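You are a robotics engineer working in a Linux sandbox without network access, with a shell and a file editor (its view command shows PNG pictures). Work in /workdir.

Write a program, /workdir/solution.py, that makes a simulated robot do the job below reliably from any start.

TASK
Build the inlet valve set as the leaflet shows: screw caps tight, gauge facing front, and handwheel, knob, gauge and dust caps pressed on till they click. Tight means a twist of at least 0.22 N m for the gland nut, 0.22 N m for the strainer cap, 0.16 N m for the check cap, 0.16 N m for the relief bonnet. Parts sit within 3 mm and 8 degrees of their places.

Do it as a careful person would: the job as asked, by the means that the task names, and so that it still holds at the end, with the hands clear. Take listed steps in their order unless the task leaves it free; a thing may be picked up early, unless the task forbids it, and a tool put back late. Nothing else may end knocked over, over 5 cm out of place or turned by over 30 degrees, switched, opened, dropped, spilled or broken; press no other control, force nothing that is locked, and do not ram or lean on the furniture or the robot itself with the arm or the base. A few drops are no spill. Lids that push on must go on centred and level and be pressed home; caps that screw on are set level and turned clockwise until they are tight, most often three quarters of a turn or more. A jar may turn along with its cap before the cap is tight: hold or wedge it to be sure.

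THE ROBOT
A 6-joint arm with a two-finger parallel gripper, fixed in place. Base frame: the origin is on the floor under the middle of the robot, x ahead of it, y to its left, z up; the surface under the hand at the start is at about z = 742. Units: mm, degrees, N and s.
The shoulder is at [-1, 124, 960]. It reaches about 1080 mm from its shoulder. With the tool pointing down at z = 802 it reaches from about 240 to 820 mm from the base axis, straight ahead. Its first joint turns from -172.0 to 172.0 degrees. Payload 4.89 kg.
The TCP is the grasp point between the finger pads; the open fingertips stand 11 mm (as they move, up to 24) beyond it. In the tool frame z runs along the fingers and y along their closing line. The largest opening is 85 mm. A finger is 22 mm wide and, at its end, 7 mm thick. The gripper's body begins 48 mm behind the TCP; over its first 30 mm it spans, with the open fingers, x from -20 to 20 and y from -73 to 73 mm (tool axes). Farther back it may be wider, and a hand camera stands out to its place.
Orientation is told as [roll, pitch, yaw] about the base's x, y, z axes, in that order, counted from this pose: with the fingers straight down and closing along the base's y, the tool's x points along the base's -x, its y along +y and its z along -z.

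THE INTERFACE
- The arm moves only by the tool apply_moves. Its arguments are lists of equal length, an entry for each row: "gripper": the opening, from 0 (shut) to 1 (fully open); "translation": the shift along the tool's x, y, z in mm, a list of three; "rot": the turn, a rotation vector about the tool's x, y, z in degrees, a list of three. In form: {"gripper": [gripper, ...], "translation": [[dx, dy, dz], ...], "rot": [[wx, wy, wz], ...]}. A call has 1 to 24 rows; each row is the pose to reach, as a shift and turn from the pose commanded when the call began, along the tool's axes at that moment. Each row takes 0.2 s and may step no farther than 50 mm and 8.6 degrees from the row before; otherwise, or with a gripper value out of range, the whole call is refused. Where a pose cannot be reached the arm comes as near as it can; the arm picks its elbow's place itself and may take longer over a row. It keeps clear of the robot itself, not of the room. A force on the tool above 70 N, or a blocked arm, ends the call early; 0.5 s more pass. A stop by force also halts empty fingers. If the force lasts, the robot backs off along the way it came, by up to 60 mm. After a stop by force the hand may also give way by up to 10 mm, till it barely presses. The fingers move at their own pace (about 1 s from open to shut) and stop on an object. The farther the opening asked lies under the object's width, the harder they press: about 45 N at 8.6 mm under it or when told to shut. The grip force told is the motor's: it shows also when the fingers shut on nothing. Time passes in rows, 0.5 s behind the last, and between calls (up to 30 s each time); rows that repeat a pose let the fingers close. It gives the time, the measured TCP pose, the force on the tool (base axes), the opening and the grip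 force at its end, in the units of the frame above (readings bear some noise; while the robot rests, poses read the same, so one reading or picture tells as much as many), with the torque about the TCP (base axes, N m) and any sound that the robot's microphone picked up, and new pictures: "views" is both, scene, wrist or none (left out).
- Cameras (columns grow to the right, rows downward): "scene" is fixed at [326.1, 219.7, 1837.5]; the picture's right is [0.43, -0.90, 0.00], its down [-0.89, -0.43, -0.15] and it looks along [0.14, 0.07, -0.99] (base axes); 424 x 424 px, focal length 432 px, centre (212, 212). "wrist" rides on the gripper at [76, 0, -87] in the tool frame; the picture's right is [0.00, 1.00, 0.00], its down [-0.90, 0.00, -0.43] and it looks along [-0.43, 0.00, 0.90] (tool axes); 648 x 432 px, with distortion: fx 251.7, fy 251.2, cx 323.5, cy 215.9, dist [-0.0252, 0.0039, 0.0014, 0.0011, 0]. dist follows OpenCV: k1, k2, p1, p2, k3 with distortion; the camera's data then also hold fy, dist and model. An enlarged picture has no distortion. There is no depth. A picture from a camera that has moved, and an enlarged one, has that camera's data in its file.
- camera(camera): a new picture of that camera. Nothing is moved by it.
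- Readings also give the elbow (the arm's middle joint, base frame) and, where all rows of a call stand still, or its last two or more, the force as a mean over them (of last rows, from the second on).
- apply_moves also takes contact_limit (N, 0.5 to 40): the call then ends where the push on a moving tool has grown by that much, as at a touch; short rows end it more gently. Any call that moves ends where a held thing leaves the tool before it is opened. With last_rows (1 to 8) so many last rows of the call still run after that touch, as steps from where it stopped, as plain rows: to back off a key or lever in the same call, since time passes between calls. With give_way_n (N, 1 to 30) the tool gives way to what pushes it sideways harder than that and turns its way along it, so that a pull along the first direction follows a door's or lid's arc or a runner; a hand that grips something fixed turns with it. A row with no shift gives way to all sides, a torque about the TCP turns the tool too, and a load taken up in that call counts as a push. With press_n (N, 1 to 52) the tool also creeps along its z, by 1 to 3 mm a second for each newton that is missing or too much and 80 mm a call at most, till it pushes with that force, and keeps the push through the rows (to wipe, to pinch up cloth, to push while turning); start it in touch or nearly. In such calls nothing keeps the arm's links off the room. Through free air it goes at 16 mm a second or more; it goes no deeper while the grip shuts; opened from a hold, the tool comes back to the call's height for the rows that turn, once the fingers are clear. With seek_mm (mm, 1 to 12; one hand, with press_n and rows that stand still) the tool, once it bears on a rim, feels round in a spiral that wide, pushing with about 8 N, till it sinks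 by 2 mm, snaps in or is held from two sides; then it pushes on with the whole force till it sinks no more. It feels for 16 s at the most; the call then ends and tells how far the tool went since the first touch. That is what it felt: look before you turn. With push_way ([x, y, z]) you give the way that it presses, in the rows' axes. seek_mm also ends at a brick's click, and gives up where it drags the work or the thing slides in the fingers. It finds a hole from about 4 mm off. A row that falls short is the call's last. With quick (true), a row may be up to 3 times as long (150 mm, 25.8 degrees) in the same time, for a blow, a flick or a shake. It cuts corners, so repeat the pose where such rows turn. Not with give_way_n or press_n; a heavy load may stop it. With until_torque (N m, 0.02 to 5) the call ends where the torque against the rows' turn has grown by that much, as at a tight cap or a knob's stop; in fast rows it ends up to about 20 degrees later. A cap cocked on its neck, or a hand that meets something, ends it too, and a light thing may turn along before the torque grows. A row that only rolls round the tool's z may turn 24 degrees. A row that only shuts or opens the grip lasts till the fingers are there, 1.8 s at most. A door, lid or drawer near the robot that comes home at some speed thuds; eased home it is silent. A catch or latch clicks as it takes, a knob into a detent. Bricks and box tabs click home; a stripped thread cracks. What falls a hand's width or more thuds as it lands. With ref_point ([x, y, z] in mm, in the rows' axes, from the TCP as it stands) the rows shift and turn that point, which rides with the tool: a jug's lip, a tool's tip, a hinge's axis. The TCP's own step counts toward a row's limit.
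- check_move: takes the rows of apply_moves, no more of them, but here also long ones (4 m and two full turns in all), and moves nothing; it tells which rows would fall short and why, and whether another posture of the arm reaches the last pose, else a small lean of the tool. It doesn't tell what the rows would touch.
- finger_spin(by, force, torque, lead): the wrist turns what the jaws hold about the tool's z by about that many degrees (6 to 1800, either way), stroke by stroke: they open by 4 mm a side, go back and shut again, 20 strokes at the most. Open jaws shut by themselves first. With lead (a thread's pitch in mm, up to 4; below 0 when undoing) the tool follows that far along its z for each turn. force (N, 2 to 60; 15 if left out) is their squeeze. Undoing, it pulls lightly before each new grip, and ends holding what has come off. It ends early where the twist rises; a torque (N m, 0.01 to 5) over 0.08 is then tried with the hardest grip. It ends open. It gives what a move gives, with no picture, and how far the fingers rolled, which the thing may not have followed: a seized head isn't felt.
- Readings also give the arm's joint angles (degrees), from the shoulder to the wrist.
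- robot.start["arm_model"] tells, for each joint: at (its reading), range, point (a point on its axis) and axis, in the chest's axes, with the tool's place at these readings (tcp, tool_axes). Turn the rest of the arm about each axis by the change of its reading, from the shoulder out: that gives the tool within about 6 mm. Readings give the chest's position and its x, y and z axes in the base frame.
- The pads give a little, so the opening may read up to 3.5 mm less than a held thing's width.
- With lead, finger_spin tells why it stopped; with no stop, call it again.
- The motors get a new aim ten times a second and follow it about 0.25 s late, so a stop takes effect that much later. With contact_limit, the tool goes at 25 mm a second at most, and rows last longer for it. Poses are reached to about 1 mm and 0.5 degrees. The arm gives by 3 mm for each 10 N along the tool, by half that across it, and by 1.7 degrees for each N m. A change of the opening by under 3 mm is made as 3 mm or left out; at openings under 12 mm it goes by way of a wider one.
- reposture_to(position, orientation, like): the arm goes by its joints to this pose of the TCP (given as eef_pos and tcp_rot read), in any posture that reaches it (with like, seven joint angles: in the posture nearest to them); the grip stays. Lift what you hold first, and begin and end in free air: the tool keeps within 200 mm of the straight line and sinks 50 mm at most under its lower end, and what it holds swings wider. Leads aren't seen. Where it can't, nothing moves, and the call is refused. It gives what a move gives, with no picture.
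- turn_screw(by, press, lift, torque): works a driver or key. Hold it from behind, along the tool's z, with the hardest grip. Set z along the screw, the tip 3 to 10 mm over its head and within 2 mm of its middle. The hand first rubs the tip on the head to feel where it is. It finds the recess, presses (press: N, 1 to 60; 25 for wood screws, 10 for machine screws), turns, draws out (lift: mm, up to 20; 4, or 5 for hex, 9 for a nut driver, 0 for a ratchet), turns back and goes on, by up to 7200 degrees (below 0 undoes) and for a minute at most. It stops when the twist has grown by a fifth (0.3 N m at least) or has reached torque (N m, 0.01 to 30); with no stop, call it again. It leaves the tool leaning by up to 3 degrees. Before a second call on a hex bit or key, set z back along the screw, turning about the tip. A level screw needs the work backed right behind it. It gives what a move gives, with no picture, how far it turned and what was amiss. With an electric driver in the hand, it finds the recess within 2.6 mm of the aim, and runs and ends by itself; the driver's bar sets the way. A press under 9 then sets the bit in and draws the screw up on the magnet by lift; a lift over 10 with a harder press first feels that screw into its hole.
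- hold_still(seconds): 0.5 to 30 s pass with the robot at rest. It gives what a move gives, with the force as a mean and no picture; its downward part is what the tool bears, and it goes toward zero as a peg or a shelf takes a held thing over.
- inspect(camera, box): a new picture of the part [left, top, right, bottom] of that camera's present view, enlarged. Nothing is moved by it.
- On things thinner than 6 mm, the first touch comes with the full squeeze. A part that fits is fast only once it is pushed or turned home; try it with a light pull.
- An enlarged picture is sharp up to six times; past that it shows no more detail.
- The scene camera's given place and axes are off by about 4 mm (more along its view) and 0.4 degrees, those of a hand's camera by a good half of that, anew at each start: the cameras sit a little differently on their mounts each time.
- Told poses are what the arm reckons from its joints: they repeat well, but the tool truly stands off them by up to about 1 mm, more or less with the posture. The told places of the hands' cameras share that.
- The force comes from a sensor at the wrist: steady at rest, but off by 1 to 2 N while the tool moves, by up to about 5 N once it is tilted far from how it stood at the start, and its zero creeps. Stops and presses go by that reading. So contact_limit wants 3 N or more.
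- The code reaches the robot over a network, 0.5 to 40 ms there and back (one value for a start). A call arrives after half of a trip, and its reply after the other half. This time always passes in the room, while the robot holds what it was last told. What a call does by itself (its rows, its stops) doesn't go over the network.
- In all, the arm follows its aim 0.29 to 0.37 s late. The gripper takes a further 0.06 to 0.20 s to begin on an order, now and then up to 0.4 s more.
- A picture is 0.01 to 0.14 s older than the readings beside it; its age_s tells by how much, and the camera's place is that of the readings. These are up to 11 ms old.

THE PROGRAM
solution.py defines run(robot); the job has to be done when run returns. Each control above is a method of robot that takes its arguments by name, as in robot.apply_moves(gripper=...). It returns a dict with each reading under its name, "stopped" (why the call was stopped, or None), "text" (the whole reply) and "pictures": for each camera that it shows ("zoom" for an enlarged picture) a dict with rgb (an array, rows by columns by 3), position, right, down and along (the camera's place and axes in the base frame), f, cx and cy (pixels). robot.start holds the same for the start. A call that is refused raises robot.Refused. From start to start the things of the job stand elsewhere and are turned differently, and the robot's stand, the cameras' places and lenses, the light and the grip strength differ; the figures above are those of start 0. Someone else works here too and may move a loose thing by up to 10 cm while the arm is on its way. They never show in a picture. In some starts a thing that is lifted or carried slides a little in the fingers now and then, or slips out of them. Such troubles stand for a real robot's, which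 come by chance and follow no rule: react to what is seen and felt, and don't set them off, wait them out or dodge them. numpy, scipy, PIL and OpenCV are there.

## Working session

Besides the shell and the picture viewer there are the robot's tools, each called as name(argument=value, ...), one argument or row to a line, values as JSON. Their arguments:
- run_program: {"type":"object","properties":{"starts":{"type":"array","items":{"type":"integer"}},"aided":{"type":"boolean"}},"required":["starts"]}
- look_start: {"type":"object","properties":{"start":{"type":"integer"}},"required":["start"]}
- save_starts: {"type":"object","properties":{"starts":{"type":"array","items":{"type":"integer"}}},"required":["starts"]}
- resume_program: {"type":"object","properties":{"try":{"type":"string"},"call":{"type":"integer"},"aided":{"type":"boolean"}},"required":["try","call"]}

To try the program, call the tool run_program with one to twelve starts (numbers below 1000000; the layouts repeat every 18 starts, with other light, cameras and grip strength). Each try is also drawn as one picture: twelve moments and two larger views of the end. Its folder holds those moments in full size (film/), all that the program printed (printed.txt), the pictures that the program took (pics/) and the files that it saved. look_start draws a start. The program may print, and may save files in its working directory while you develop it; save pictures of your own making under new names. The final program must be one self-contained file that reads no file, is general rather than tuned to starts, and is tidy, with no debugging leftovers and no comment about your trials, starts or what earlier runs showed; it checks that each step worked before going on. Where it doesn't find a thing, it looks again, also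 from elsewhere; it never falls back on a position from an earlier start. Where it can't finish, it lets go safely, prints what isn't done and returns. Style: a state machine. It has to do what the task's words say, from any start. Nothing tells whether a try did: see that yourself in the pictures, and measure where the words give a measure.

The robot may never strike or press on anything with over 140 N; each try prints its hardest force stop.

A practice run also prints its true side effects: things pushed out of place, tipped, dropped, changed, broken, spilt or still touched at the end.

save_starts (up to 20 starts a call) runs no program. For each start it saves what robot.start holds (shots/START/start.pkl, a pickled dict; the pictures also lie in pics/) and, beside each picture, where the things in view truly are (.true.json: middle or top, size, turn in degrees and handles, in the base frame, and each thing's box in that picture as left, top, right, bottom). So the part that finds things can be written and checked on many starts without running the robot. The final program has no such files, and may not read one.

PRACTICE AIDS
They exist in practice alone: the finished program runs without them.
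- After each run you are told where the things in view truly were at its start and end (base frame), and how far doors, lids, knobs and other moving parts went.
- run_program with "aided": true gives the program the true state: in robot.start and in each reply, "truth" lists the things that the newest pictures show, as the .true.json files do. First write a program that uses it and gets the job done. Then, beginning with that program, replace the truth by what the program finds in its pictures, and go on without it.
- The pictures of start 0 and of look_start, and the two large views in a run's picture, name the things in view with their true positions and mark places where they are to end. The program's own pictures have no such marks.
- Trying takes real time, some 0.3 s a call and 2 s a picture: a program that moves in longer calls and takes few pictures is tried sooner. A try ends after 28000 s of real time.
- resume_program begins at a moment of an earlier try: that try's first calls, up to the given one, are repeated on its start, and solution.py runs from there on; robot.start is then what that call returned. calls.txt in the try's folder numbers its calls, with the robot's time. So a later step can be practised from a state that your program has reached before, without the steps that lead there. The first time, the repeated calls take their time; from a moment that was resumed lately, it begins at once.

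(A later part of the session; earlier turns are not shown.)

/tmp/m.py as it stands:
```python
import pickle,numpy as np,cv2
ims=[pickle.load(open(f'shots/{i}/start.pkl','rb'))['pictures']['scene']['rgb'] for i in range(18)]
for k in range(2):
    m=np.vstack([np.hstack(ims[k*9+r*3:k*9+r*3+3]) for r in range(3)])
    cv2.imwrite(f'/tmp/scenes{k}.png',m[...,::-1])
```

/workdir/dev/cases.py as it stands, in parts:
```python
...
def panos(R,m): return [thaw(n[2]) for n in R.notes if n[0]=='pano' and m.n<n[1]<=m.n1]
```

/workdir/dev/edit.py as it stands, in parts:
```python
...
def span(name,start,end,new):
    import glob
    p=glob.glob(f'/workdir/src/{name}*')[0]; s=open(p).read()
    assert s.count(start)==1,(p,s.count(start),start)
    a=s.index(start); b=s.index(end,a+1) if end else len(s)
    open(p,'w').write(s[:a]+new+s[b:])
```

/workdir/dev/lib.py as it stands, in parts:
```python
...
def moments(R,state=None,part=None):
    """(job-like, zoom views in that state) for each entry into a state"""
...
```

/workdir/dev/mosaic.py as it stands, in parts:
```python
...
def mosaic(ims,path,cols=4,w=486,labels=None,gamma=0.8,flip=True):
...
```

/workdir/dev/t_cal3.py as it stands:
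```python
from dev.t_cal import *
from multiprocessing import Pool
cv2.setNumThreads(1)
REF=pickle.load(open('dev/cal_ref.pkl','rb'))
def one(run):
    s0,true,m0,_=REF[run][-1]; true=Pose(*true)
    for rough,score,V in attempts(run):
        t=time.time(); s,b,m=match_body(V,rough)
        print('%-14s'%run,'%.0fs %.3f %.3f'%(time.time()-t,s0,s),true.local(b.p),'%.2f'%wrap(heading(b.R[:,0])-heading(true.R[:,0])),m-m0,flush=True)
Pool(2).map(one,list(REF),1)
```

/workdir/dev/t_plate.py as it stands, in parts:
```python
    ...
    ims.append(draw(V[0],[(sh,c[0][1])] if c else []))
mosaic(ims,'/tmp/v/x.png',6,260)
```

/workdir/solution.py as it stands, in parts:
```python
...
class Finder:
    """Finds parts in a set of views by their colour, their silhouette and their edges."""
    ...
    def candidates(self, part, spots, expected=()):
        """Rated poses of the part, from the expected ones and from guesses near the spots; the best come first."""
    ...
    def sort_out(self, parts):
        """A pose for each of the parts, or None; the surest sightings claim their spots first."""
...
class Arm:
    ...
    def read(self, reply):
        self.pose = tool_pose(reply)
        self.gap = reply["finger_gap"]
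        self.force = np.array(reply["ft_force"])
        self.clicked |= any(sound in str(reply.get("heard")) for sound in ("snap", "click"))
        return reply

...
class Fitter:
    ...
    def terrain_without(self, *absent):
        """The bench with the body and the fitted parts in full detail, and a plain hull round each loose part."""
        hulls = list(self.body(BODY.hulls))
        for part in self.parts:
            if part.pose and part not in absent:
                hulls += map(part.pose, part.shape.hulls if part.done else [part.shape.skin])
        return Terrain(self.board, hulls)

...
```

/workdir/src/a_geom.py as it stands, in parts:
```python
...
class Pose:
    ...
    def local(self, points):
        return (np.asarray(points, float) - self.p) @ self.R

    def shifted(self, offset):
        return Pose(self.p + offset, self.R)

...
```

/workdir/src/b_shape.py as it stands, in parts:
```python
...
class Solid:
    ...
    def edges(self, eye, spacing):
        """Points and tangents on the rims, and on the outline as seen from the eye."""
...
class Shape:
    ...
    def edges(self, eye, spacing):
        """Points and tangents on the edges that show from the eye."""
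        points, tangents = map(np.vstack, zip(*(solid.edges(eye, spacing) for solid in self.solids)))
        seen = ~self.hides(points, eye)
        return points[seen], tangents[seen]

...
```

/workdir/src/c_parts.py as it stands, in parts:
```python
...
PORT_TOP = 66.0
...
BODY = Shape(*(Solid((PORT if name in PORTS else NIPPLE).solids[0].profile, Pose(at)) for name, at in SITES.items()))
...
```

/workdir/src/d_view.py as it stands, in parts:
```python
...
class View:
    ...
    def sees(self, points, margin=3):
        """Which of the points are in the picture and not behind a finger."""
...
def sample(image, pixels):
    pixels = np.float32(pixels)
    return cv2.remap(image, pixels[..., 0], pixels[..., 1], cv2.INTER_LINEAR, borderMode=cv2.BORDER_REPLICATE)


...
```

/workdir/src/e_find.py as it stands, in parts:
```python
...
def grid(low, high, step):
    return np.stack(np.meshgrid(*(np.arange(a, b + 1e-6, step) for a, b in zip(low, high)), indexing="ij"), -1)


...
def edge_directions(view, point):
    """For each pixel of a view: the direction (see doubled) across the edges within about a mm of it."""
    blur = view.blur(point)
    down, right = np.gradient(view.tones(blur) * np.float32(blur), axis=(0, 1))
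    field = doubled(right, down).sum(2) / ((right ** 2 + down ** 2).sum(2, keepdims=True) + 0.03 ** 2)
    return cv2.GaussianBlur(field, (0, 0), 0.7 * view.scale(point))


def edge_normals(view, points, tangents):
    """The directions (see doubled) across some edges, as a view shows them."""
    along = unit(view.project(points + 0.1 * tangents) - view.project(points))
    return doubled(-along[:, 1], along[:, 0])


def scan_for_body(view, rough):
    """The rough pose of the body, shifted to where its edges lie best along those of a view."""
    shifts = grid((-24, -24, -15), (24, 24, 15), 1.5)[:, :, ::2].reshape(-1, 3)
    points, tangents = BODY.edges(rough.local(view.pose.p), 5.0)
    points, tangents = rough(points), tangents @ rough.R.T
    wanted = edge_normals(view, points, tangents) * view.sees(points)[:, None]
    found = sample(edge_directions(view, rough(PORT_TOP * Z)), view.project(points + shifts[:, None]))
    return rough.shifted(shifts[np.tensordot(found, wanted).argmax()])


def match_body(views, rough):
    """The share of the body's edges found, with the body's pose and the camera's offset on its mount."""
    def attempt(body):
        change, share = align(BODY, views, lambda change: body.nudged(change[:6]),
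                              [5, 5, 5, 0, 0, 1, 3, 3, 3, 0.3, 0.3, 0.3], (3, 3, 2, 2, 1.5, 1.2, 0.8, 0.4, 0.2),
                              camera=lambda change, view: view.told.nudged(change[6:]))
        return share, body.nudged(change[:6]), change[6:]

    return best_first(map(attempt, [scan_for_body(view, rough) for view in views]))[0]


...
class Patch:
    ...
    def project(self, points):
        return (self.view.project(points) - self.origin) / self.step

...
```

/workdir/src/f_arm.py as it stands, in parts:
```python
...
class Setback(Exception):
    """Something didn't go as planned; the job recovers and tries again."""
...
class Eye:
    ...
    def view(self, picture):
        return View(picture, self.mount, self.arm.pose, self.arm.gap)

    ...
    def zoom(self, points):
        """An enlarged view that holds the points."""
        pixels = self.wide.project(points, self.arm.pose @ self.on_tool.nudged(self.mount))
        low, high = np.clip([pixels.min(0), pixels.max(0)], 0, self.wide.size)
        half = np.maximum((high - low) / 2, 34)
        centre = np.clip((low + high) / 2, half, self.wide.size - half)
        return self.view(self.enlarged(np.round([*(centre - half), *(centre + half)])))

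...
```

resume_program(
  try="025_start1012",
  call=757,
)

```text
start 1012: the program ran to its end; ended at 1629 s after 38 calls; force stops 0; side effects: none; picture: runs/026_start1012/film.png
truly, at the start (base frame, mm): seat bush middle [361.0, 509.0, 769.0], turned -96.0 degrees; tap spindle middle [485.0, 515.0, 787.0], turned -36.0 degrees; strainer basket middle [550.0, 552.0, 778.0], turned 68.0 degrees; fibre seal middle [532.0, 389.0, 772.0], turned -53.0 degrees; fibre seal middle [651.0, 229.0, 772.0], turned -53.0 degrees; check poppet middle [531.0, 329.0, 778.0], turned -87.0 degrees; check spring middle [509.0, 473.0, 775.0], turned -169.0 degrees; relief piston middle [740.0, -46.0, 775.0], turned -166.0 degrees; relief spring middle [744.0, 197.0, 777.0], turned 161.0 degrees; spring collar middle [834.0, 234.0, 774.0], turned -53.0 degrees; gland nut middle [431.0, 370.0, 768.0], turned 18.0 degrees; tap handwheel middle [505.0, 675.0, 768.0], turned -53.0 degrees; strainer cap middle [547.0, 619.0, 779.0], turned -53.0 degrees; check cap middle [603.0, 289.0, 780.0], turned -134.0 degrees; relief bonnet middle [880.0, 61.0, 775.0], turned -53.0 degrees; test knob middle [798.0, 33.0, 769.0], turned -53.0 degrees
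truly, at the end (base frame, mm): fibre seal middle [795.0, 296.0, 829.0], turned -53.0 degrees; gland nut middle [638.0, 508.0, 826.0], turned 3.0 degrees; tap handwheel middle [638.0, 508.0, 868.0], turned -53.0 degrees; strainer cap middle [677.0, 455.0, 831.0], turned -57.0 degrees; check cap middle [716.0, 402.0, 832.0], turned -133.0 degrees; relief bonnet middle [756.0, 349.0, 844.0], turned 127.0 degrees; test knob middle [756.0, 349.0, 875.0], turned -53.0 degrees; pressure gauge middle [795.0, 296.0, 856.0], turned -53.0 degrees; dust cap middle [620.0, 454.0, 812.0], turned -38.0 degrees; dust cap middle [739.0, 295.0, 812.0], turned -60.0 degrees; valve body middle [707.0, 395.0, 794.0], turned -53.0 degrees; valve kit board middle [668.0, 366.0, 764.0], turned -53.0 degrees; valve set leaflet middle [939.0, 510.0, 881.0], turned -48.0 degrees
red dust cap, INSERT: the part doesn't sit in the fingers as it was taken
The valve set is built.
```

```bash
cd /workdir; grep -v "fit \|presence" runs/026_start1012/trace.txt | cut -c1-210 | head -40
```

```text
== INSERT red dust cap #2 t=1559 
   # 3 hold_ {'seconds': 0.5} [98.2, -32.5, 151.3] 37.0 F [-1.3, -0.9, -0.6] Tz 0.01 gap 25.5 30.0 
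   # 4 apply  [99.3, -33.4, 136.6] 36.5 F [-0.3, -1.0, -0.3] Tz 0.01 gap 25.5 29.5 
red dust cap, INSERT: the part doesn't sit in the fingers as it was taken
== RECOVER red dust cap #5 t=1563 
   # 6 hold_ {'seconds': 2} [99.3, -33.4, 136.7] 36.5 F [-0.6, -0.9, -0.3] Tz 0.01 gap 25.5 29.5 
   # 7 apply {'contact_limit': 20} [99.0, -33.2, 137.6] 36.5 F [-0.1, -1.0, -0.5] Tz 0.0 gap 25.5 29.4 
== PUT_ASIDE red dust cap #7 t=1567 
   # 8 apply  [60.0, -110.1, 50.6] 30.1 F [-0.2, -0.7, -0.4] Tz 0.03 gap 25.5 30.1 
   # 9 apply {'contact_limit': 4.0} [60.1, -109.6, 20.0] 30.1 F [-0.4, -0.5, -0.3] Tz 0.02 gap 25.5 29.1 {'stopped': "stopped in row 18: the force on the tool changed by as much as was asked; the commanded pose
   # 10 apply  [60.4, -109.7, 21.9] 30.1 F [-1.4, -1.3, 4.3] Tz 0.01 gap 37.1 0.2 
   # 11 apply  [60.0, -109.9, 47.2] 30.1 F [-0.6, -0.7, -1.2] Tz 0.0 gap 37.1 0.0 
== LOCATE red dust cap #11 t=1580 [  60.2 -109.4   -8.8] ax[ 0.  0. 90.]
   # 12 apply  [33.6, -152.5, 135.4] 107.1 F [-0.7, -0.2, -0.9] Tz -0.03 gap 37.1 0.0 
   # 14 apply  [68.2, -58.6, 135.5] 107.0 F [-0.4, -1.2, -0.6] Tz -0.02 gap 37.1 0.0 
  cands [13, 15] 2.18 [  59.8 -111.    -1. ] ax[ 0.  0. 90.] | 2.18 [  59.8 -111.    -1.1] ax[ 0.  0. 90.] | 1.95 [  59.9 -111.    15.7] ax[ -0.  -0. -90.]
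== PICK red dust cap #15 t=1586 [  59.8 -111.    -1. ] ax[ 0.  0. 90.]
   # 16 apply  [59.9, -111.1, 52.8] 36.8 F [-0.2, -0.4, -0.6] Tz 0.0 gap 40.2 0.1 
  mark 2.19
   # 18 apply  [59.7, -110.6, 46.1] 36.8 F [-0.4, -0.8, -0.4] Tz 0.03 gap 40.2 0.1 
   # 19 apply {'contact_limit': 5} [59.9, -110.5, 27.9] 36.8 F [-1.1, -0.6, -0.3] Tz -0.01 gap 40.2 0.1 
   # 20 apply  [59.9, -110.5, 28.0] 36.8 F [-1.3, -0.5, -0.7] Tz -0.01 gap 25.9 40.2 
   # 21 apply {'contact_limit': 12} [59.6, -110.4, 37.8] 36.8 F [-0.8, 0.0, -1.2] Tz -0.01 gap 25.9 39.9 
== INSERT red dust cap #21 t=1598 
   # 22 apply  [99.6, -33.1, 136.4] 36.8 F [-1.0, -0.5, -0.6] Tz 0.01 gap 25.9 40.5 
   # 25 apply  [99.8, -44.8, 88.2] 36.8 F [-0.1, 0.1, 0.2] Tz 0.01 gap 25.9 40.2 
   # 26 apply {'contact_limit': 5} [100.0, -44.7, 71.5] 36.8 F [-0.6, -1.3, 1.7] Tz 0.0 gap 25.9 39.9 
== PRESS red dust cap #26 t=1609 
   # 27 apply  [100.0, -44.4, 71.4] 36.8 F [-0.8, -1.3, 5.6] Tz 0.0 gap 25.9 40.4 
   # 28 apply  [100.3, -44.3, 71.1] 36.8 F [-1.6, -1.4, 9.6] Tz 0.01 gap 25.9 40.1 
   # 29 apply  [100.3, -44.4, 71.0] 36.8 F [-1.6, -0.7, 13.3] Tz 0.01 gap 25.9 40.0 
   # 30 apply  [99.6, -44.5, 70.3] 36.7 F [-4.4, -2.2, 16.1] Tz -0.03 gap 25.9 40.2 {'heard': 'snap'}
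   # 31 apply  [99.6, -44.5, 70.3] 36.7 F [-0.5, -1.3, -0.4] Tz -0.02 gap 25.9 40.1 
   # 32 apply  [99.6, -44.5, 70.2] 36.7 F [-0.7, -1.2, -1.0] Tz 0.0 gap 38.1 0.1 
   # 33 apply  [99.7, -44.1, 97.7] 36.7 F [-1.4, -0.9, -0.6] Tz -0.02 gap 38.1 0.0 
== VERIFY red dust cap #33 t=1619 [ 98.9 -44.9  41.4] ax[ 0.1  0.  89.9]
   # 34 apply  [72.3, -89.9, 142.2] 106.6 F [-0.5, -1.1, -1.1] Tz 0.0 gap 38.1 0.0 
   # 36 apply  [106.2, 4.1, 180.6] 106.6 F [-0.4, -1.0, -0.6] Tz 0.0 gap 38.1 0.1 
== NEXT_STEP red dust cap #37 t=1625 [ 99.2 -45.1  41.6] ax[ 0.4 -0.  89.6]
== PARK red dust cap #37 t=1625 [ 99.2 -45.1  41.6] ax[ 0.4 -0.  89.6]
```

```bash
cd /workdir && cat > dev/hook_aside.py <<'EOF'
_S={}
def _HOOK(job,st):
    if not _S:
        _S['todo']={p.name:2 for p in job.parts}
        old=job.lower
        def lower(level,allowance):
            if _S['todo'][job.part.name]:
                _S['todo'][job.part.name]-=1; raise Setback('EXP')
            return old(level,allowance)
        job.lower=lower
        say=print; globals()['print']=lambda *a:(log if str(a[0]).endswith('EXP') else say)(*a)
EOF
./build hook=dev/hook_aside.py
```

```text
(no output)
```

run_program(
  starts=[1009,0],
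  aided=true,
)

```text
start 1009: the program ran to its end; ended at 2323 s after 1219 calls; force stops 0; side effects: none; picture: runs/027_start1009/film.png
truly, at the start (base frame, mm): seat bush middle [492.0, 191.0, 766.0], turned -60.0 degrees; tap spindle middle [451.0, 299.0, 784.0], turned 68.0 degrees; strainer basket middle [463.0, 362.0, 775.0], turned -48.0 degrees; fibre seal middle [505.0, 282.0, 770.0], turned -53.0 degrees; fibre seal middle [624.0, 122.0, 770.0], turned -53.0 degrees; check poppet middle [458.0, 254.0, 775.0], turned -116.0 degrees; check spring middle [654.0, 473.0, 772.0], turned -77.0 degrees; relief piston middle [593.0, 158.0, 784.0], turned -129.0 degrees; relief spring middle [553.0, 124.0, 775.0], turned -80.0 degrees; spring collar middle [807.0, 127.0, 771.0], turned -53.0 degrees; gland nut middle [319.0, 465.0, 773.0], turned -95.0 degrees; tap handwheel middle [478.0, 568.0, 765.0], turned -53.0 degrees; strainer cap middle [520.0, 512.0, 777.0], turned -53.0 degrees; check cap middle [539.0, 219.0, 778.0], turned -130.0 degrees; relief bonnet middle [596.0, -139.0, 764.0], turned -70.0 degrees; test knob middle [771.0, -74.0, 766.0], turned -53.0 degrees
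truly, at the end (base frame, mm): fibre seal middle [768.0, 188.0, 827.0], turned -60.0 degrees; gland nut middle [610.0, 401.0, 824.0], turned -115.0 degrees; tap handwheel middle [611.0, 401.0, 865.0], turned -60.0 degrees; strainer cap middle [650.0, 348.0, 829.0], turned -62.0 degrees; check cap middle [689.0, 295.0, 830.0], turned -134.0 degrees; relief bonnet middle [729.0, 242.0, 842.0], turned 4.0 degrees; test knob middle [729.0, 242.0, 873.0], turned -57.0 degrees; pressure gauge middle [768.0, 189.0, 854.0], turned -53.0 degrees; dust cap middle [593.0, 347.0, 809.0], turned 92.0 degrees; dust cap middle [711.0, 188.0, 809.0], turned 163.0 degrees; valve body middle [680.0, 288.0, 791.0], turned -53.0 degrees; valve kit board middle [641.0, 259.0, 761.0], turned -53.0 degrees; valve set leaflet middle [861.0, 472.0, 879.0], turned -56.0 degrees
The valve set is built.

start 0: the program ran to its end; ended at 2434 s after 1231 calls; force stops 0; side effects: none; picture: runs/027_start0/film.png
truly, at the start (base frame, mm): seat bush middle [219.0, 510.0, 750.0], turned 3.0 degrees; tap spindle middle [367.0, 259.0, 751.0], turned 106.0 degrees; strainer basket middle [570.0, 296.0, 771.0], turned -130.0 degrees; fibre seal middle [449.0, 363.0, 766.0], turned -56.0 degrees; fibre seal middle [561.0, 197.0, 766.0], turned -56.0 degrees; check poppet middle [415.0, 508.0, 771.0], turned -102.0 degrees; check spring middle [637.0, 530.0, 768.0], turned -78.0 degrees; relief piston middle [615.0, -91.0, 750.0], turned 83.0 degrees; relief spring middle [529.0, 145.0, 771.0], turned -175.0 degrees; spring collar middle [744.0, 194.0, 767.0], turned -56.0 degrees; gland nut middle [379.0, 392.0, 768.0], turned -17.0 degrees; tap handwheel middle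 [436.0, 650.0, 761.0], turned -56.0 degrees; strainer cap middle [476.0, 592.0, 773.0], turned -56.0 degrees; check cap middle [518.0, 257.0, 773.0], turned -55.0 degrees; relief bonnet middle [571.0, -65.0, 760.0], turned 126.0 degrees; test knob middle [698.0, -6.0, 762.0], turned -56.0 degrees
truly, at the end (base frame, mm): fibre seal middle [708.0, 257.0, 823.0], turned -59.0 degrees; gland nut middle [560.0, 476.0, 820.0], turned -35.0 degrees; tap handwheel middle [561.0, 477.0, 861.0], turned -59.0 degrees; strainer cap middle [597.0, 422.0, 824.0], turned -64.0 degrees; check cap middle [634.0, 367.0, 825.0], turned -54.0 degrees; relief bonnet middle [671.0, 312.0, 838.0], turned 48.0 degrees; test knob middle [671.0, 312.0, 869.0], turned -59.0 degrees; pressure gauge middle [708.0, 258.0, 850.0], turned -56.0 degrees; dust cap middle [541.0, 423.0, 805.0], turned -45.0 degrees; dust cap middle [652.0, 259.0, 805.0], turned -53.0 degrees; valve body middle [624.0, 360.0, 787.0], turned -56.0 degrees; valve kit board middle [584.0, 333.0, 757.0], turned -56.0 degrees; valve set leaflet middle [841.0, 466.0, 875.0], turned -53.0 degrees
The valve set is built.
```

```bash
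cd /workdir && ls runs | tail -4 && for r in runs/027*; do echo $r put_aside $(grep -c "== PUT_ASIDE" $r/trace.txt) calibrate $(grep -c "== CALIBRATE" $r/trace.txt) snaps $(grep -c "'heard': '[a-z ,]*snap" $r/trace.txt) tight $(grep -c "rose to the torque" $r/trace.txt); done; rm -rf /tmp/src_ok2; cp -r src /tmp/src_ok2; ./build final && wc -l solution.py && echo "long lines: $(awk 'length>120' solution.py | wc -l)"; grep -n "open(\|pickle\|truth\|EXP\|_HOOK\|print(" solution.py; python3 - <<'EOF'
import ast,re
s=open('/workdir/solution.py').read(); t=ast.parse(s)
names={n.name for n in ast.walk(t) if isinstance(n,(ast.FunctionDef,ast.ClassDef))}
names|={x.id for n in t.body if isinstance(n,ast.Assign) for g in n.targets for x in ast.walk(g) if isinstance(x,ast.Name)}
print('named only once:',sorted(n for n in names if len(re.findall(r'\b'+n+r'\b',s))<2))
EOF
grep -n "  # \|^# [A-Z]" solution.py | cut -c1-170; md5sum solution.py
```

```text
025_start1025
026_start1012
027_start0
027_start1009
runs/027_start0 put_aside 19 calibrate 1 snaps 5 tight 4
runs/027_start1009 put_aside 19 calibrate 1 snaps 5 tight 4
1959 solution.py
long lines: 0
1647:                print(f"{self.part.name}, {state.name}: {trouble}")
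1654:        print("Not done: " + ", ".join(undone) if undone else "The valve set is built.")
named only once: ['__call__', '__matmul__', 'calibrate', 'find_board', 'insert', 'next_step', 'park', 'press', 'recover', 'search', 'set_down', 'survey', 'unscrew']
298:# Hues as redness and yellowness (see View.tones), from how they show in glare to how they show in shade.
304:# The range of a grey part's log brightness against the wood.
316:    seat: float  # height of its foot over the board once it is fitted
317:    tip: float  # height of the fingertips over its foot when it is taken from above
318:    onto: str = None  # the part that it has to be centred on, if that isn't the body
319:    torque: float = 0.0  # the twist at which it is tight, if it screws on
321:    snug: bool = False  # whether it hugs the part that it goes onto, and has to be slid down
324:    stands: bool = True  # whether it can safely be stood on the bench
329:    misses: list = field(default_factory=list)  # where a close look didn't bear out a sighting
330:    fumbles: list = field(default_factory=list)  # the tool poses at which picking it has failed
546:# The board's frame has x to the right along the board, y away from the robot and z = 0 on its top.
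553:BODY_PLATE = (-164, 93, 164, 193, 5)  # blocks are given as left, front, right, back, height
558:    *((x, y, x + 29, y + 8, 8) for x in (-172, 143) for y in (84, 194)),  # the stops at the plate's corners
560:    *((-340, 268 + y, 340, 520, 1.9 * y + 10) for y in range(0, 140, 10)),  # the leaning leaflet
561:    (440, 0, 720, 520, 90),  # the laundry
563:HOLDERS = [  # x, y, radius, height
1059:    GIVE = 0.45  # mm for each N of a downward push
1104:        # Rows are relative, so the aim as reckoned here has to be kept from drifting off the true one.
1224:    tool: Pose  # in the part's frame
1408:    LANE = 50.0  # parts are carried along this line in front of the body, and not over its open ports
1409:    HEADROOM = 22.0  # the room under a carried part, which may slide down in the fingers
1417:        self.load = self.held = None  # the part in the fingers, and its pose in the tool's axes
1418:        self.trusted = False  # whether the present hold is worth another try after a setback
1632:    MOST_SETBACKS = 10  # for each part
1633:    SURE_RATING = 1.35  # see Finder.mark
1d55f08228fdb5ea82795939304de2a9  solution.py
```

run_program(
  starts=[1806,1807,1808,1809,1810,1811],
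)

```text
start 1806: the program ran to its end; ended at 1384 s after 635 calls; force stops 0; side effects: none; picture: runs/028_start1806/film.png
truly, at the start (base frame, mm): seat bush middle [244.0, 426.0, 769.0], turned -113.0 degrees; tap spindle middle [210.0, 456.0, 787.0], turned -160.0 degrees; strainer basket middle [451.0, 609.0, 778.0], turned 10.0 degrees; fibre seal middle [279.0, 465.0, 773.0], turned -38.0 degrees; fibre seal middle [436.0, 341.0, 773.0], turned -38.0 degrees; check poppet middle [99.0, 543.0, 778.0], turned 74.0 degrees; check spring middle [491.0, 601.0, 775.0], turned -61.0 degrees; relief piston middle [429.0, 228.0, 775.0], turned 170.0 degrees; relief spring middle [380.0, 270.0, 766.0], turned -8.0 degrees; spring collar middle [611.0, 393.0, 774.0], turned -38.0 degrees; gland nut middle [77.0, 640.0, 776.0], turned 66.0 degrees; tap handwheel middle [180.0, 735.0, 768.0], turned -38.0 degrees; strainer cap middle [235.0, 691.0, 780.0], turned -38.0 degrees; check cap middle [308.0, 419.0, 781.0], turned -133.0 degrees; relief bonnet middle [691.0, 261.0, 779.0], turned -5.0 degrees; test knob middle [642.0, 176.0, 769.0], turned -118.0 degrees
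truly, at the end (base frame, mm): fibre seal middle [558.0, 442.0, 830.0], turned -38.0 degrees; gland nut middle [351.0, 607.0, 827.0], turned 64.0 degrees; tap handwheel middle [351.0, 607.0, 868.0], turned -39.0 degrees; strainer cap middle [403.0, 566.0, 831.0], turned -40.0 degrees; check cap middle [454.0, 525.0, 833.0], turned -127.0 degrees; relief bonnet middle [506.0, 484.0, 845.0], turned 141.0 degrees; test knob middle [506.0, 484.0, 876.0], turned -123.0 degrees; pressure gauge middle [558.0, 443.0, 857.0], turned -39.0 degrees; dust cap middle [348.0, 551.0, 812.0], turned -23.0 degrees; dust cap middle [503.0, 427.0, 812.0], turned -39.0 degrees; valve body middle [447.0, 516.0, 794.0], turned -38.0 degrees; valve kit board middle [417.0, 478.0, 764.0], turned -38.0 degrees; valve set leaflet middle [703.0, 663.0, 882.0], turned -42.0 degrees
The valve set is built.

start 1807: the program ran to its end; ended at 1407 s after 641 calls; force stops 0; side effects: none; picture: runs/028_start1807/film.png
truly, at the start (base frame, mm): seat bush middle [101.0, 478.0, 766.0], turned 44.0 degrees; tap spindle middle [90.0, 632.0, 784.0], turned -60.0 degrees; strainer basket middle [333.0, 409.0, 775.0], turned -131.0 degrees; fibre seal middle [260.0, 406.0, 770.0], turned -40.0 degrees; fibre seal middle [413.0, 276.0, 770.0], turned -40.0 degrees; check poppet middle [172.0, 350.0, 763.0], turned 159.0 degrees; check spring middle [224.0, 519.0, 772.0], turned 142.0 degrees; relief piston middle [420.0, 329.0, 784.0], turned 132.0 degrees; relief spring middle [467.0, 189.0, 775.0], turned -161.0 degrees; spring collar middle [590.0, 322.0, 771.0], turned -40.0 degrees; gland nut middle [156.0, 531.0, 772.0], turned -159.0 degrees; tap handwheel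 middle [171.0, 679.0, 765.0], turned -40.0 degrees; strainer cap middle [231.0, 612.0, 777.0], turned -82.0 degrees; check cap middle [321.0, 345.0, 777.0], turned 125.0 degrees; relief bonnet middle [602.0, 265.0, 776.0], turned 68.0 degrees; test knob middle [599.0, 117.0, 766.0], turned -40.0 degrees
truly, at the end (base frame, mm): fibre seal middle [537.0, 374.0, 827.0], turned -40.0 degrees; gland nut middle [337.0, 545.0, 824.0], turned -175.0 degrees; tap handwheel middle [337.0, 545.0, 865.0], turned -40.0 degrees; strainer cap middle [387.0, 502.0, 828.0], turned -84.0 degrees; check cap middle [437.0, 459.0, 829.0], turned 134.0 degrees; relief bonnet middle [487.0, 417.0, 842.0], turned 153.0 degrees; test knob middle [487.0, 417.0, 873.0], turned -40.0 degrees; pressure gauge middle [538.0, 374.0, 854.0], turned -40.0 degrees; dust cap middle [332.0, 489.0, 809.0], turned 126.0 degrees; dust cap middle [483.0, 360.0, 809.0], turned 52.0 degrees; valve body middle [429.0, 450.0, 791.0], turned -40.0 degrees; valve kit board middle [398.0, 413.0, 761.0], turned -40.0 degrees; valve set leaflet middle [685.0, 609.0, 879.0], turned -39.0 degrees
tap spindle, INSERT: the part slipped out of the fingers
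The valve set is built.

start 1808: the program ran to its end; ended at 1352 s after 622 calls; force stops 0; side effects: none; picture: runs/028_start1808/film.png
truly, at the start (base frame, mm): seat bush middle [261.0, 430.0, 770.0], turned -3.0 degrees; tap spindle middle [226.0, 664.0, 758.0], turned 176.0 degrees; strainer basket middle [622.0, 398.0, 779.0], turned -77.0 degrees; fibre seal middle [354.0, 341.0, 773.0], turned -53.0 degrees; fibre seal middle [475.0, 182.0, 773.0], turned -53.0 degrees; check poppet middle [129.0, 547.0, 767.0], turned 86.0 degrees; check spring middle [429.0, 331.0, 776.0], turned 93.0 degrees; relief piston middle [425.0, 110.0, 776.0], turned -45.0 degrees; relief spring middle [625.0, 53.0, 778.0], turned -146.0 degrees; spring collar middle [658.0, 190.0, 775.0], turned -53.0 degrees; gland nut middle [180.0, 506.0, 776.0], turned 171.0 degrees; tap handwheel middle [324.0, 627.0, 769.0], turned -53.0 degrees; strainer cap middle [376.0, 552.0, 780.0], turned 8.0 degrees; check cap middle [414.0, 262.0, 781.0], turned -53.0 degrees; relief bonnet middle [388.0, 169.0, 775.0], turned -143.0 degrees; test knob middle [624.0, -13.0, 770.0], turned -53.0 degrees
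truly, at the end (base frame, mm): fibre seal middle [618.0, 251.0, 830.0], turned -52.0 degrees; gland nut middle [458.0, 461.0, 828.0], turned 167.0 degrees; tap handwheel middle [458.0, 461.0, 869.0], turned -53.0 degrees; strainer cap middle [498.0, 408.0, 832.0], turned 1.0 degrees; check cap middle [538.0, 356.0, 833.0], turned -46.0 degrees; relief bonnet middle [578.0, 304.0, 845.0], turned 71.0 degrees; test knob middle [578.0, 304.0, 876.0], turned -52.0 degrees; pressure gauge middle [618.0, 251.0, 858.0], turned -53.0 degrees; dust cap middle [442.0, 407.0, 813.0], turned -159.0 degrees; dust cap middle [562.0, 249.0, 813.0], turned -53.0 degrees; valve body middle [529.0, 349.0, 795.0], turned -53.0 degrees; valve kit board middle [490.0, 319.0, 765.0], turned -53.0 degrees; valve set leaflet middle [807.0, 452.0, 883.0], turned -55.0 degrees
The valve set is built.

start 1809: the program did not end by itself; ended at 22 s after 14 calls; force stops 0; side effects: none; picture: runs/028_start1809/film.png
truly, at the start (base frame, mm): seat bush middle [410.0, 366.0, 758.0], turned -10.0 degrees; tap spindle middle [369.0, 401.0, 776.0], turned 128.0 degrees; strainer basket middle [759.0, 366.0, 767.0], turned 89.0 degrees; fibre seal middle [498.0, 335.0, 762.0], turned -54.0 degrees; fibre seal middle [614.0, 172.0, 762.0], turned -54.0 degrees; check poppet middle [475.0, 508.0, 767.0], turned -70.0 degrees; check spring middle [613.0, 276.0, 764.0], turned -144.0 degrees; relief piston middle [747.0, 113.0, 776.0], turned -62.0 degrees; relief spring middle [646.0, 232.0, 767.0], turned -70.0 degrees; spring collar middle [798.0, 174.0, 763.0], turned -54.0 degrees; gland nut middle [414.0, 508.0, 765.0], turned -60.0 degrees; tap handwheel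 middle [458.0, 627.0, 757.0], turned -176.0 degrees; strainer cap middle [518.0, 564.0, 769.0], turned -54.0 degrees; check cap middle [556.0, 254.0, 770.0], turned -54.0 degrees; relief bonnet middle [662.0, 18.0, 768.0], turned 47.0 degrees; test knob middle [757.0, -27.0, 758.0], turned -54.0 degrees
truly, at the end (base frame, mm): seat bush middle [410.0, 366.0, 758.0], turned -10.0 degrees; tap spindle middle [369.0, 401.0, 776.0], turned 128.0 degrees; strainer basket middle [759.0, 366.0, 767.0], turned 89.0 degrees; fibre seal middle [498.0, 335.0, 762.0], turned -54.0 degrees; fibre seal middle [614.0, 172.0, 762.0], turned -54.0 degrees; check poppet middle [475.0, 508.0, 767.0], turned -70.0 degrees; check spring middle [613.0, 276.0, 764.0], turned -144.0 degrees; relief piston middle [747.0, 113.0, 776.0], turned -62.0 degrees; relief spring middle [646.0, 232.0, 767.0], turned -70.0 degrees; spring collar middle [798.0, 174.0, 763.0], turned -54.0 degrees; gland nut middle [414.0, 508.0, 765.0], turned -60.0 degrees; tap handwheel middle [458.0, 627.0, 757.0], turned -176.0 degrees; strainer cap middle [518.0, 564.0, 769.0], turned -54.0 degrees; check cap middle [556.0, 254.0, 770.0], turned -54.0 degrees; relief bonnet middle [662.0, 18.0, 768.0], turned 47.0 degrees; test knob middle [757.0, -27.0, 758.0], turned -54.0 degrees

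start 1810: the program ran to its end; ended at 1401 s after 649 calls; force stops 0; side effects: none; picture: runs/028_start1810/film.png
truly, at the start (base frame, mm): seat bush middle [317.0, 490.0, 754.0], turned 161.0 degrees; tap spindle middle [409.0, 346.0, 760.0], turned 45.0 degrees; strainer basket middle [462.0, 442.0, 763.0], turned 149.0 degrees; fibre seal middle [522.0, 343.0, 758.0], turned -48.0 degrees; fibre seal middle [657.0, 195.0, 758.0], turned -48.0 degrees; check poppet middle [382.0, 509.0, 763.0], turned -67.0 degrees; check spring middle [623.0, 324.0, 760.0], turned -140.0 degrees; relief piston middle [636.0, 125.0, 772.0], turned 51.0 degrees; relief spring middle [694.0, 10.0, 751.0], turned -143.0 degrees; spring collar middle [839.0, 219.0, 759.0], turned -48.0 degrees; gland nut middle [360.0, 435.0, 760.0], turned -97.0 degrees; tap handwheel middle [467.0, 625.0, 753.0], turned -48.0 degrees; strainer cap middle [514.0, 573.0, 765.0], turned -48.0 degrees; check cap middle [589.0, 269.0, 765.0], turned -48.0 degrees; relief bonnet middle [725.0, 189.0, 764.0], turned 46.0 degrees; test knob middle [821.0, 34.0, 754.0], turned 34.0 degrees
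truly, at the end (base frame, mm): fibre seal middle [793.0, 276.0, 815.0], turned -17.0 degrees; gland nut middle [615.0, 471.0, 812.0], turned -113.0 degrees; tap handwheel middle [615.0, 471.0, 853.0], turned -47.0 degrees; strainer cap middle [660.0, 422.0, 816.0], turned -48.0 degrees; check cap middle [704.0, 374.0, 817.0], turned -43.0 degrees; relief bonnet middle [749.0, 325.0, 830.0], turned -86.0 degrees; test knob middle [749.0, 325.0, 861.0], turned 64.0 degrees; pressure gauge middle [794.0, 276.0, 842.0], turned -47.0 degrees; dust cap middle [604.0, 416.0, 797.0], turned 49.0 degrees; dust cap middle [737.0, 270.0, 797.0], turned -48.0 degrees; valve body middle [696.0, 366.0, 779.0], turned -47.0 degrees; valve kit board middle [660.0, 333.0, 749.0], turned -48.0 degrees; valve set leaflet middle [894.0, 505.0, 867.0], turned -50.0 degrees
blue dust cap, INSERT: the part doesn't sit in the fingers as it was taken
The valve set is built.

start 1811: the program ran to its end; ended at 1386 s after 646 calls; force stops 0; side effects: none; picture: runs/028_start1811/film.png
truly, at the start (base frame, mm): seat bush middle [363.0, 256.0, 744.0], turned -43.0 degrees; tap spindle middle [96.0, 476.0, 774.0], turned 138.0 degrees; strainer basket middle [357.0, 444.0, 765.0], turned 9.0 degrees; fibre seal middle [353.0, 366.0, 759.0], turned -36.0 degrees; fibre seal middle [516.0, 249.0, 759.0], turned -36.0 degrees; check poppet middle [270.0, 550.0, 765.0], turned -140.0 degrees; check spring middle [511.0, 517.0, 762.0], turned 153.0 degrees; relief piston middle [775.0, 20.0, 743.0], turned -122.0 degrees; relief spring middle [472.0, 254.0, 764.0], turned -85.0 degrees; spring collar middle [689.0, 309.0, 761.0], turned -36.0 degrees; gland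 nut middle [157.0, 448.0, 762.0], turned -124.0 degrees; tap handwheel middle [242.0, 630.0, 755.0], turned -36.0 degrees; strainer cap middle [299.0, 589.0, 766.0], turned -36.0 degrees; check cap middle [435.0, 307.0, 767.0], turned -36.0 degrees; relief bonnet middle [735.0, 261.0, 765.0], turned -59.0 degrees; test knob middle [717.0, 119.0, 756.0], turned -72.0 degrees
truly, at the end (base frame, mm): fibre seal middle [633.0, 356.0, 816.0], turned -6.0 degrees; gland nut middle [419.0, 510.0, 813.0], turned -136.0 degrees; tap handwheel middle [419.0, 510.0, 855.0], turned -36.0 degrees; strainer cap middle [472.0, 472.0, 818.0], turned -39.0 degrees; check cap middle [526.0, 433.0, 819.0], turned -31.0 degrees; relief bonnet middle [579.0, 395.0, 831.0], turned 94.0 degrees; test knob middle [579.0, 395.0, 862.0], turned -72.0 degrees; pressure gauge middle [633.0, 356.0, 843.0], turned -35.0 degrees; dust cap middle [418.0, 454.0, 799.0], turned -5.0 degrees; dust cap middle [579.0, 338.0, 799.0], turned 83.0 degrees; valve body middle [519.0, 423.0, 781.0], turned -36.0 degrees; valve kit board middle [490.0, 384.0, 751.0], turned -36.0 degrees; valve set leaflet middle [717.0, 633.0, 868.0], turned -37.0 degrees
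The valve set is built.
```

```bash
cd /workdir && cat > /tmp/c.py <<'EOF'
from dev.lib import *
num=lambda x:int(x.split('/')[-1].split('_')[0])
fs=sorted(glob.glob('runs/028_start1810/pics/*zoom.png'),key=num)[-18:]
ims=[]
for f in fs:
    im=cv2.imread(f)[::-1,::-1,::-1].copy(); cv2.putText(im,f.split('/')[-1][:4],(5,40),0,1.3,(255,255,0),3); ims.append(im[::-1,::-1])
mosaic(ims,'/tmp/v/x.png',6,260)
EOF
./py /tmp/c.py
```

```text
(no output)
```

View /tmp/v/x.png

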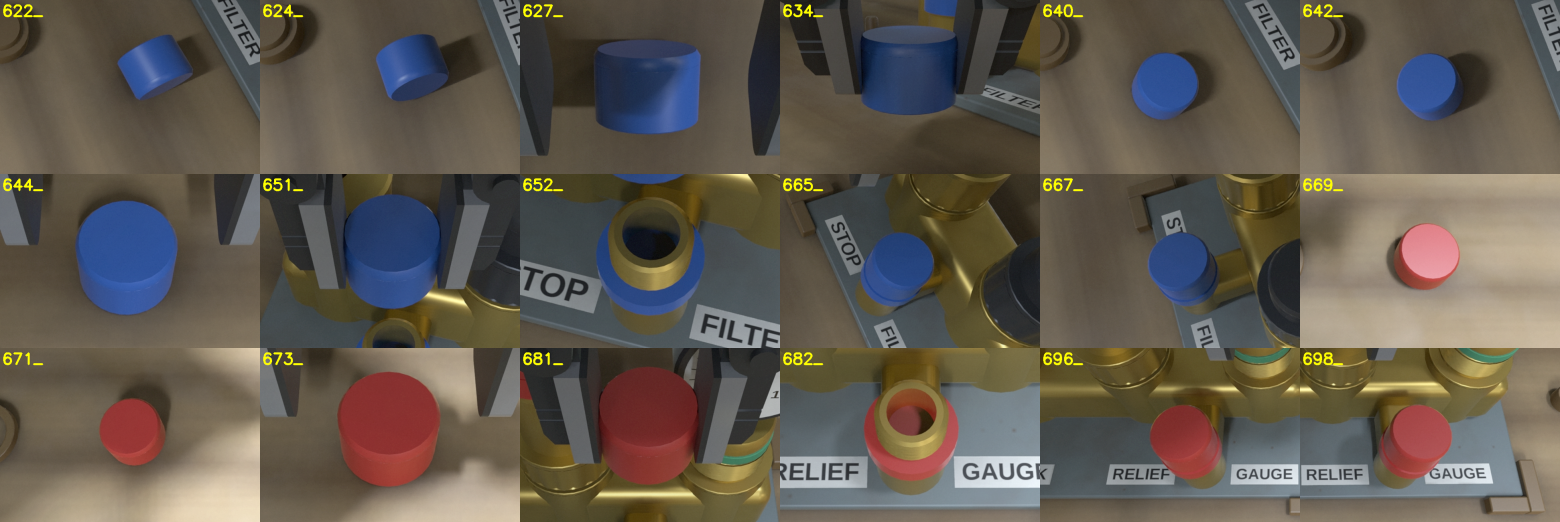

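```bash
cd /workdir && cat > /tmp/e6.py <<'EOF'
from dev.edit import *
span('e_find','def scan_for_body','def match_body','''def scan_for_body(view, rough):
    """The rough pose of the body, shifted to where its edges lie best along those of a view."""
    points, tangents = BODY.edges(rough.local(view.pose.p), 5.0)
    points, tangents = rough(points), tangents @ rough.R.T
    wanted = edge_normals(view, points, tangents) * view.sees(points)[:, None]
    shown = edge_directions(view, rough(PORT_TOP * Z))

    def agreement(shift):
        return (wanted * sample(shown, view.project(points + shift)[None])).sum()

    return rough.shifted(max(grid((-24, -24, -15), (24, 24, 15), 1.5)[:, :, ::2].reshape(-1, 3), key=agreement))


''')
EOF
./py /tmp/e6.py; ./py /tmp/m.py 028_start1809; timeout 500 ./py dev/t_cal3.py | cut -c1-62
cat > /tmp/c.py <<'EOF'
from dev.lib import *
num=lambda x:int(x.split('/')[-1].split('_')[0])
fs=[f for f in sorted(glob.glob('runs/028_start1810/pics/*zoom.png'),key=num) if num(f)<622][-3:]
mosaic([cv2.imread(f)[...,::-1].copy() for f in fs],'/tmp/v/x.png',3,320)
EOF
./py /tmp/c.py
```

```text
peak MB before 123
share 0.632 [681.78 343.8  752.43] [-0.3   1.18 -0.19 -0.06 -0.18 -0.11] 10s peak MB after 141
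021_start109   10s 0.535 0.535 [0.   0.   0.24] 0.00 [-0.    0
021_start108   10s 0.520 0.520 [-0.    0.   -0.26] 0.00 [-0.  
021_start111   11s 0.579 0.578 [-0.   -0.01 -2.44] -0.00 [ 0.0
021_start114   11s 0.579 0.579 [ 0.   -0.01  2.44] 0.00 [-0.01
021_start115   11s 0.552 0.552 [-0.   -0.    1.83] 0.00 [-0.02
021_start117   11s 0.621 0.621 [-0.   -0.    1.15] 0.00 [-0.  
021_start118   11s 0.525 0.525 [ 0.    0.   -0.25] 0.00 [ 0.  
021_start124   11s 0.620 0.619 [ 0.   -0.    1.96] 0.00 [ 0.01
022_start202   10s 0.564 0.563 [ 0.    0.   -3.26] -0.00 [ 0.0
022_start200   11s 0.556 0.556 [-0.    0.    4.98] 0.00 [ 0.  
022_start206   10s 0.550 0.550 [ 0.   -0.   -1.81] -0.00 [ 0. 
022_start203   11s 0.598 0.598 [-0.    0.   -0.25] -0.00 [ 0. 
022_start210   10s 0.634 0.632 [ 0.01  0.   -3.81] 0.00 [ 0.01
022_start209   11s 0.564 0.564 [-0.   -0.   -0.24] -0.00 [ 0. 
022_start211   10s 0.511 0.511 [-0.    0.   -0.26] 0.00 [ 0.  
022_start212   11s 0.592 0.592 [-0.   -0.    0.23] 0.00 [-0.  
024_start1     11s 0.579 0.579 [-0.01  0.   -2.43] -0.00 [-0. 
024_start15    11s 0.616 0.617 [-0.    0.   -0.26] 0.00 [-0.  
024_start16    11s 0.546 0.545 [-0.    0.   -1.04] 0.00 [ 0.  
024_start17    11s 0.533 0.533 [-0.   -0.   -0.24] 0.00 [ 0.  
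024_start7     11s 0.563 0.563 [-0.   -0.   -0.25] 0.00 [-0.  
024_start9     11s 0.582 0.582 [-0.    0.   -1.69] -0.00 [-0.0
025_start1008  10s 0.622 0.622 [-0.   -0.01  2.55] -0.00 [-0.0
025_start1009  11s 0.544 0.537 [0.   0.08 3.55] 0.02 [ 0.02  1
025_start1010  11s 0.578 0.578 [-0.  -0.   0.5] 0.00 [ 0.    0
025_start1009  11s 0.544 0.561 [-0.04 -0.02  1.82] 0.11 [-0.08
025_start1011  11s 0.538 0.538 [ 0.    0.   -1.78] -0.00 [ 0. 
025_start1009  11s 0.544 0.552 [-0.01 -0.01  2.41] 0.00 [ 0.04
025_start1012  11s 0.600 0.599 [ 0.01 -0.01  3.01] 0.00 [ 0.01
025_start1013  10s 0.580 0.578 [ 0.   -0.01  3.11] -0.00 [-0. 
025_start1023  11s 0.626 0.625 [ 0.  -0.   2.8] -0.00 [ 0.02  
025_start1025  11s 0.620 0.620 [-0.    0.   -3.24] 0.00 [ 0.01
```

```bash
cd /workdir && cat > /tmp/m2.py <<'EOF'
from dev.cases import *
import resource
rss=lambda:resource.getrusage(resource.RUSAGE_SELF).ru_maxrss//1024
R=Run('024_start17'); print('loaded',rss())
j=next(m for m in moments(R,'SEARCH') if len(m.ns)==2); x=j.board.local(j.last_seen.p)[0]; mid=j.board([np.clip(x,-124,124),107,5])
c=Finder(j.get(),j.terrain_without(j.part),j.cast).candidates(j.part,[mid+s*j.board.R[:,0] for s in(-36,0,36)]); print('search',j.part.name,'%.2f'%c[0][0],rss())
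m=next(moments(R,'SURVEY')); V=panos(R,m); o=Finder(V,m.terrain_without(*m.parts),j.cast).sort_out(m.parts); print('survey',sum(p is not None for p in o.values()),rss())
EOF
./py /tmp/m2.py; ./build final; md5sum solution.py; awk 'length>120' solution.py | wc -l
```

```text
loaded 111
search seat bush 1.55 159
survey 19 411
3b5c55f20d64a25ee8e350a47879006e  solution.py
0
```

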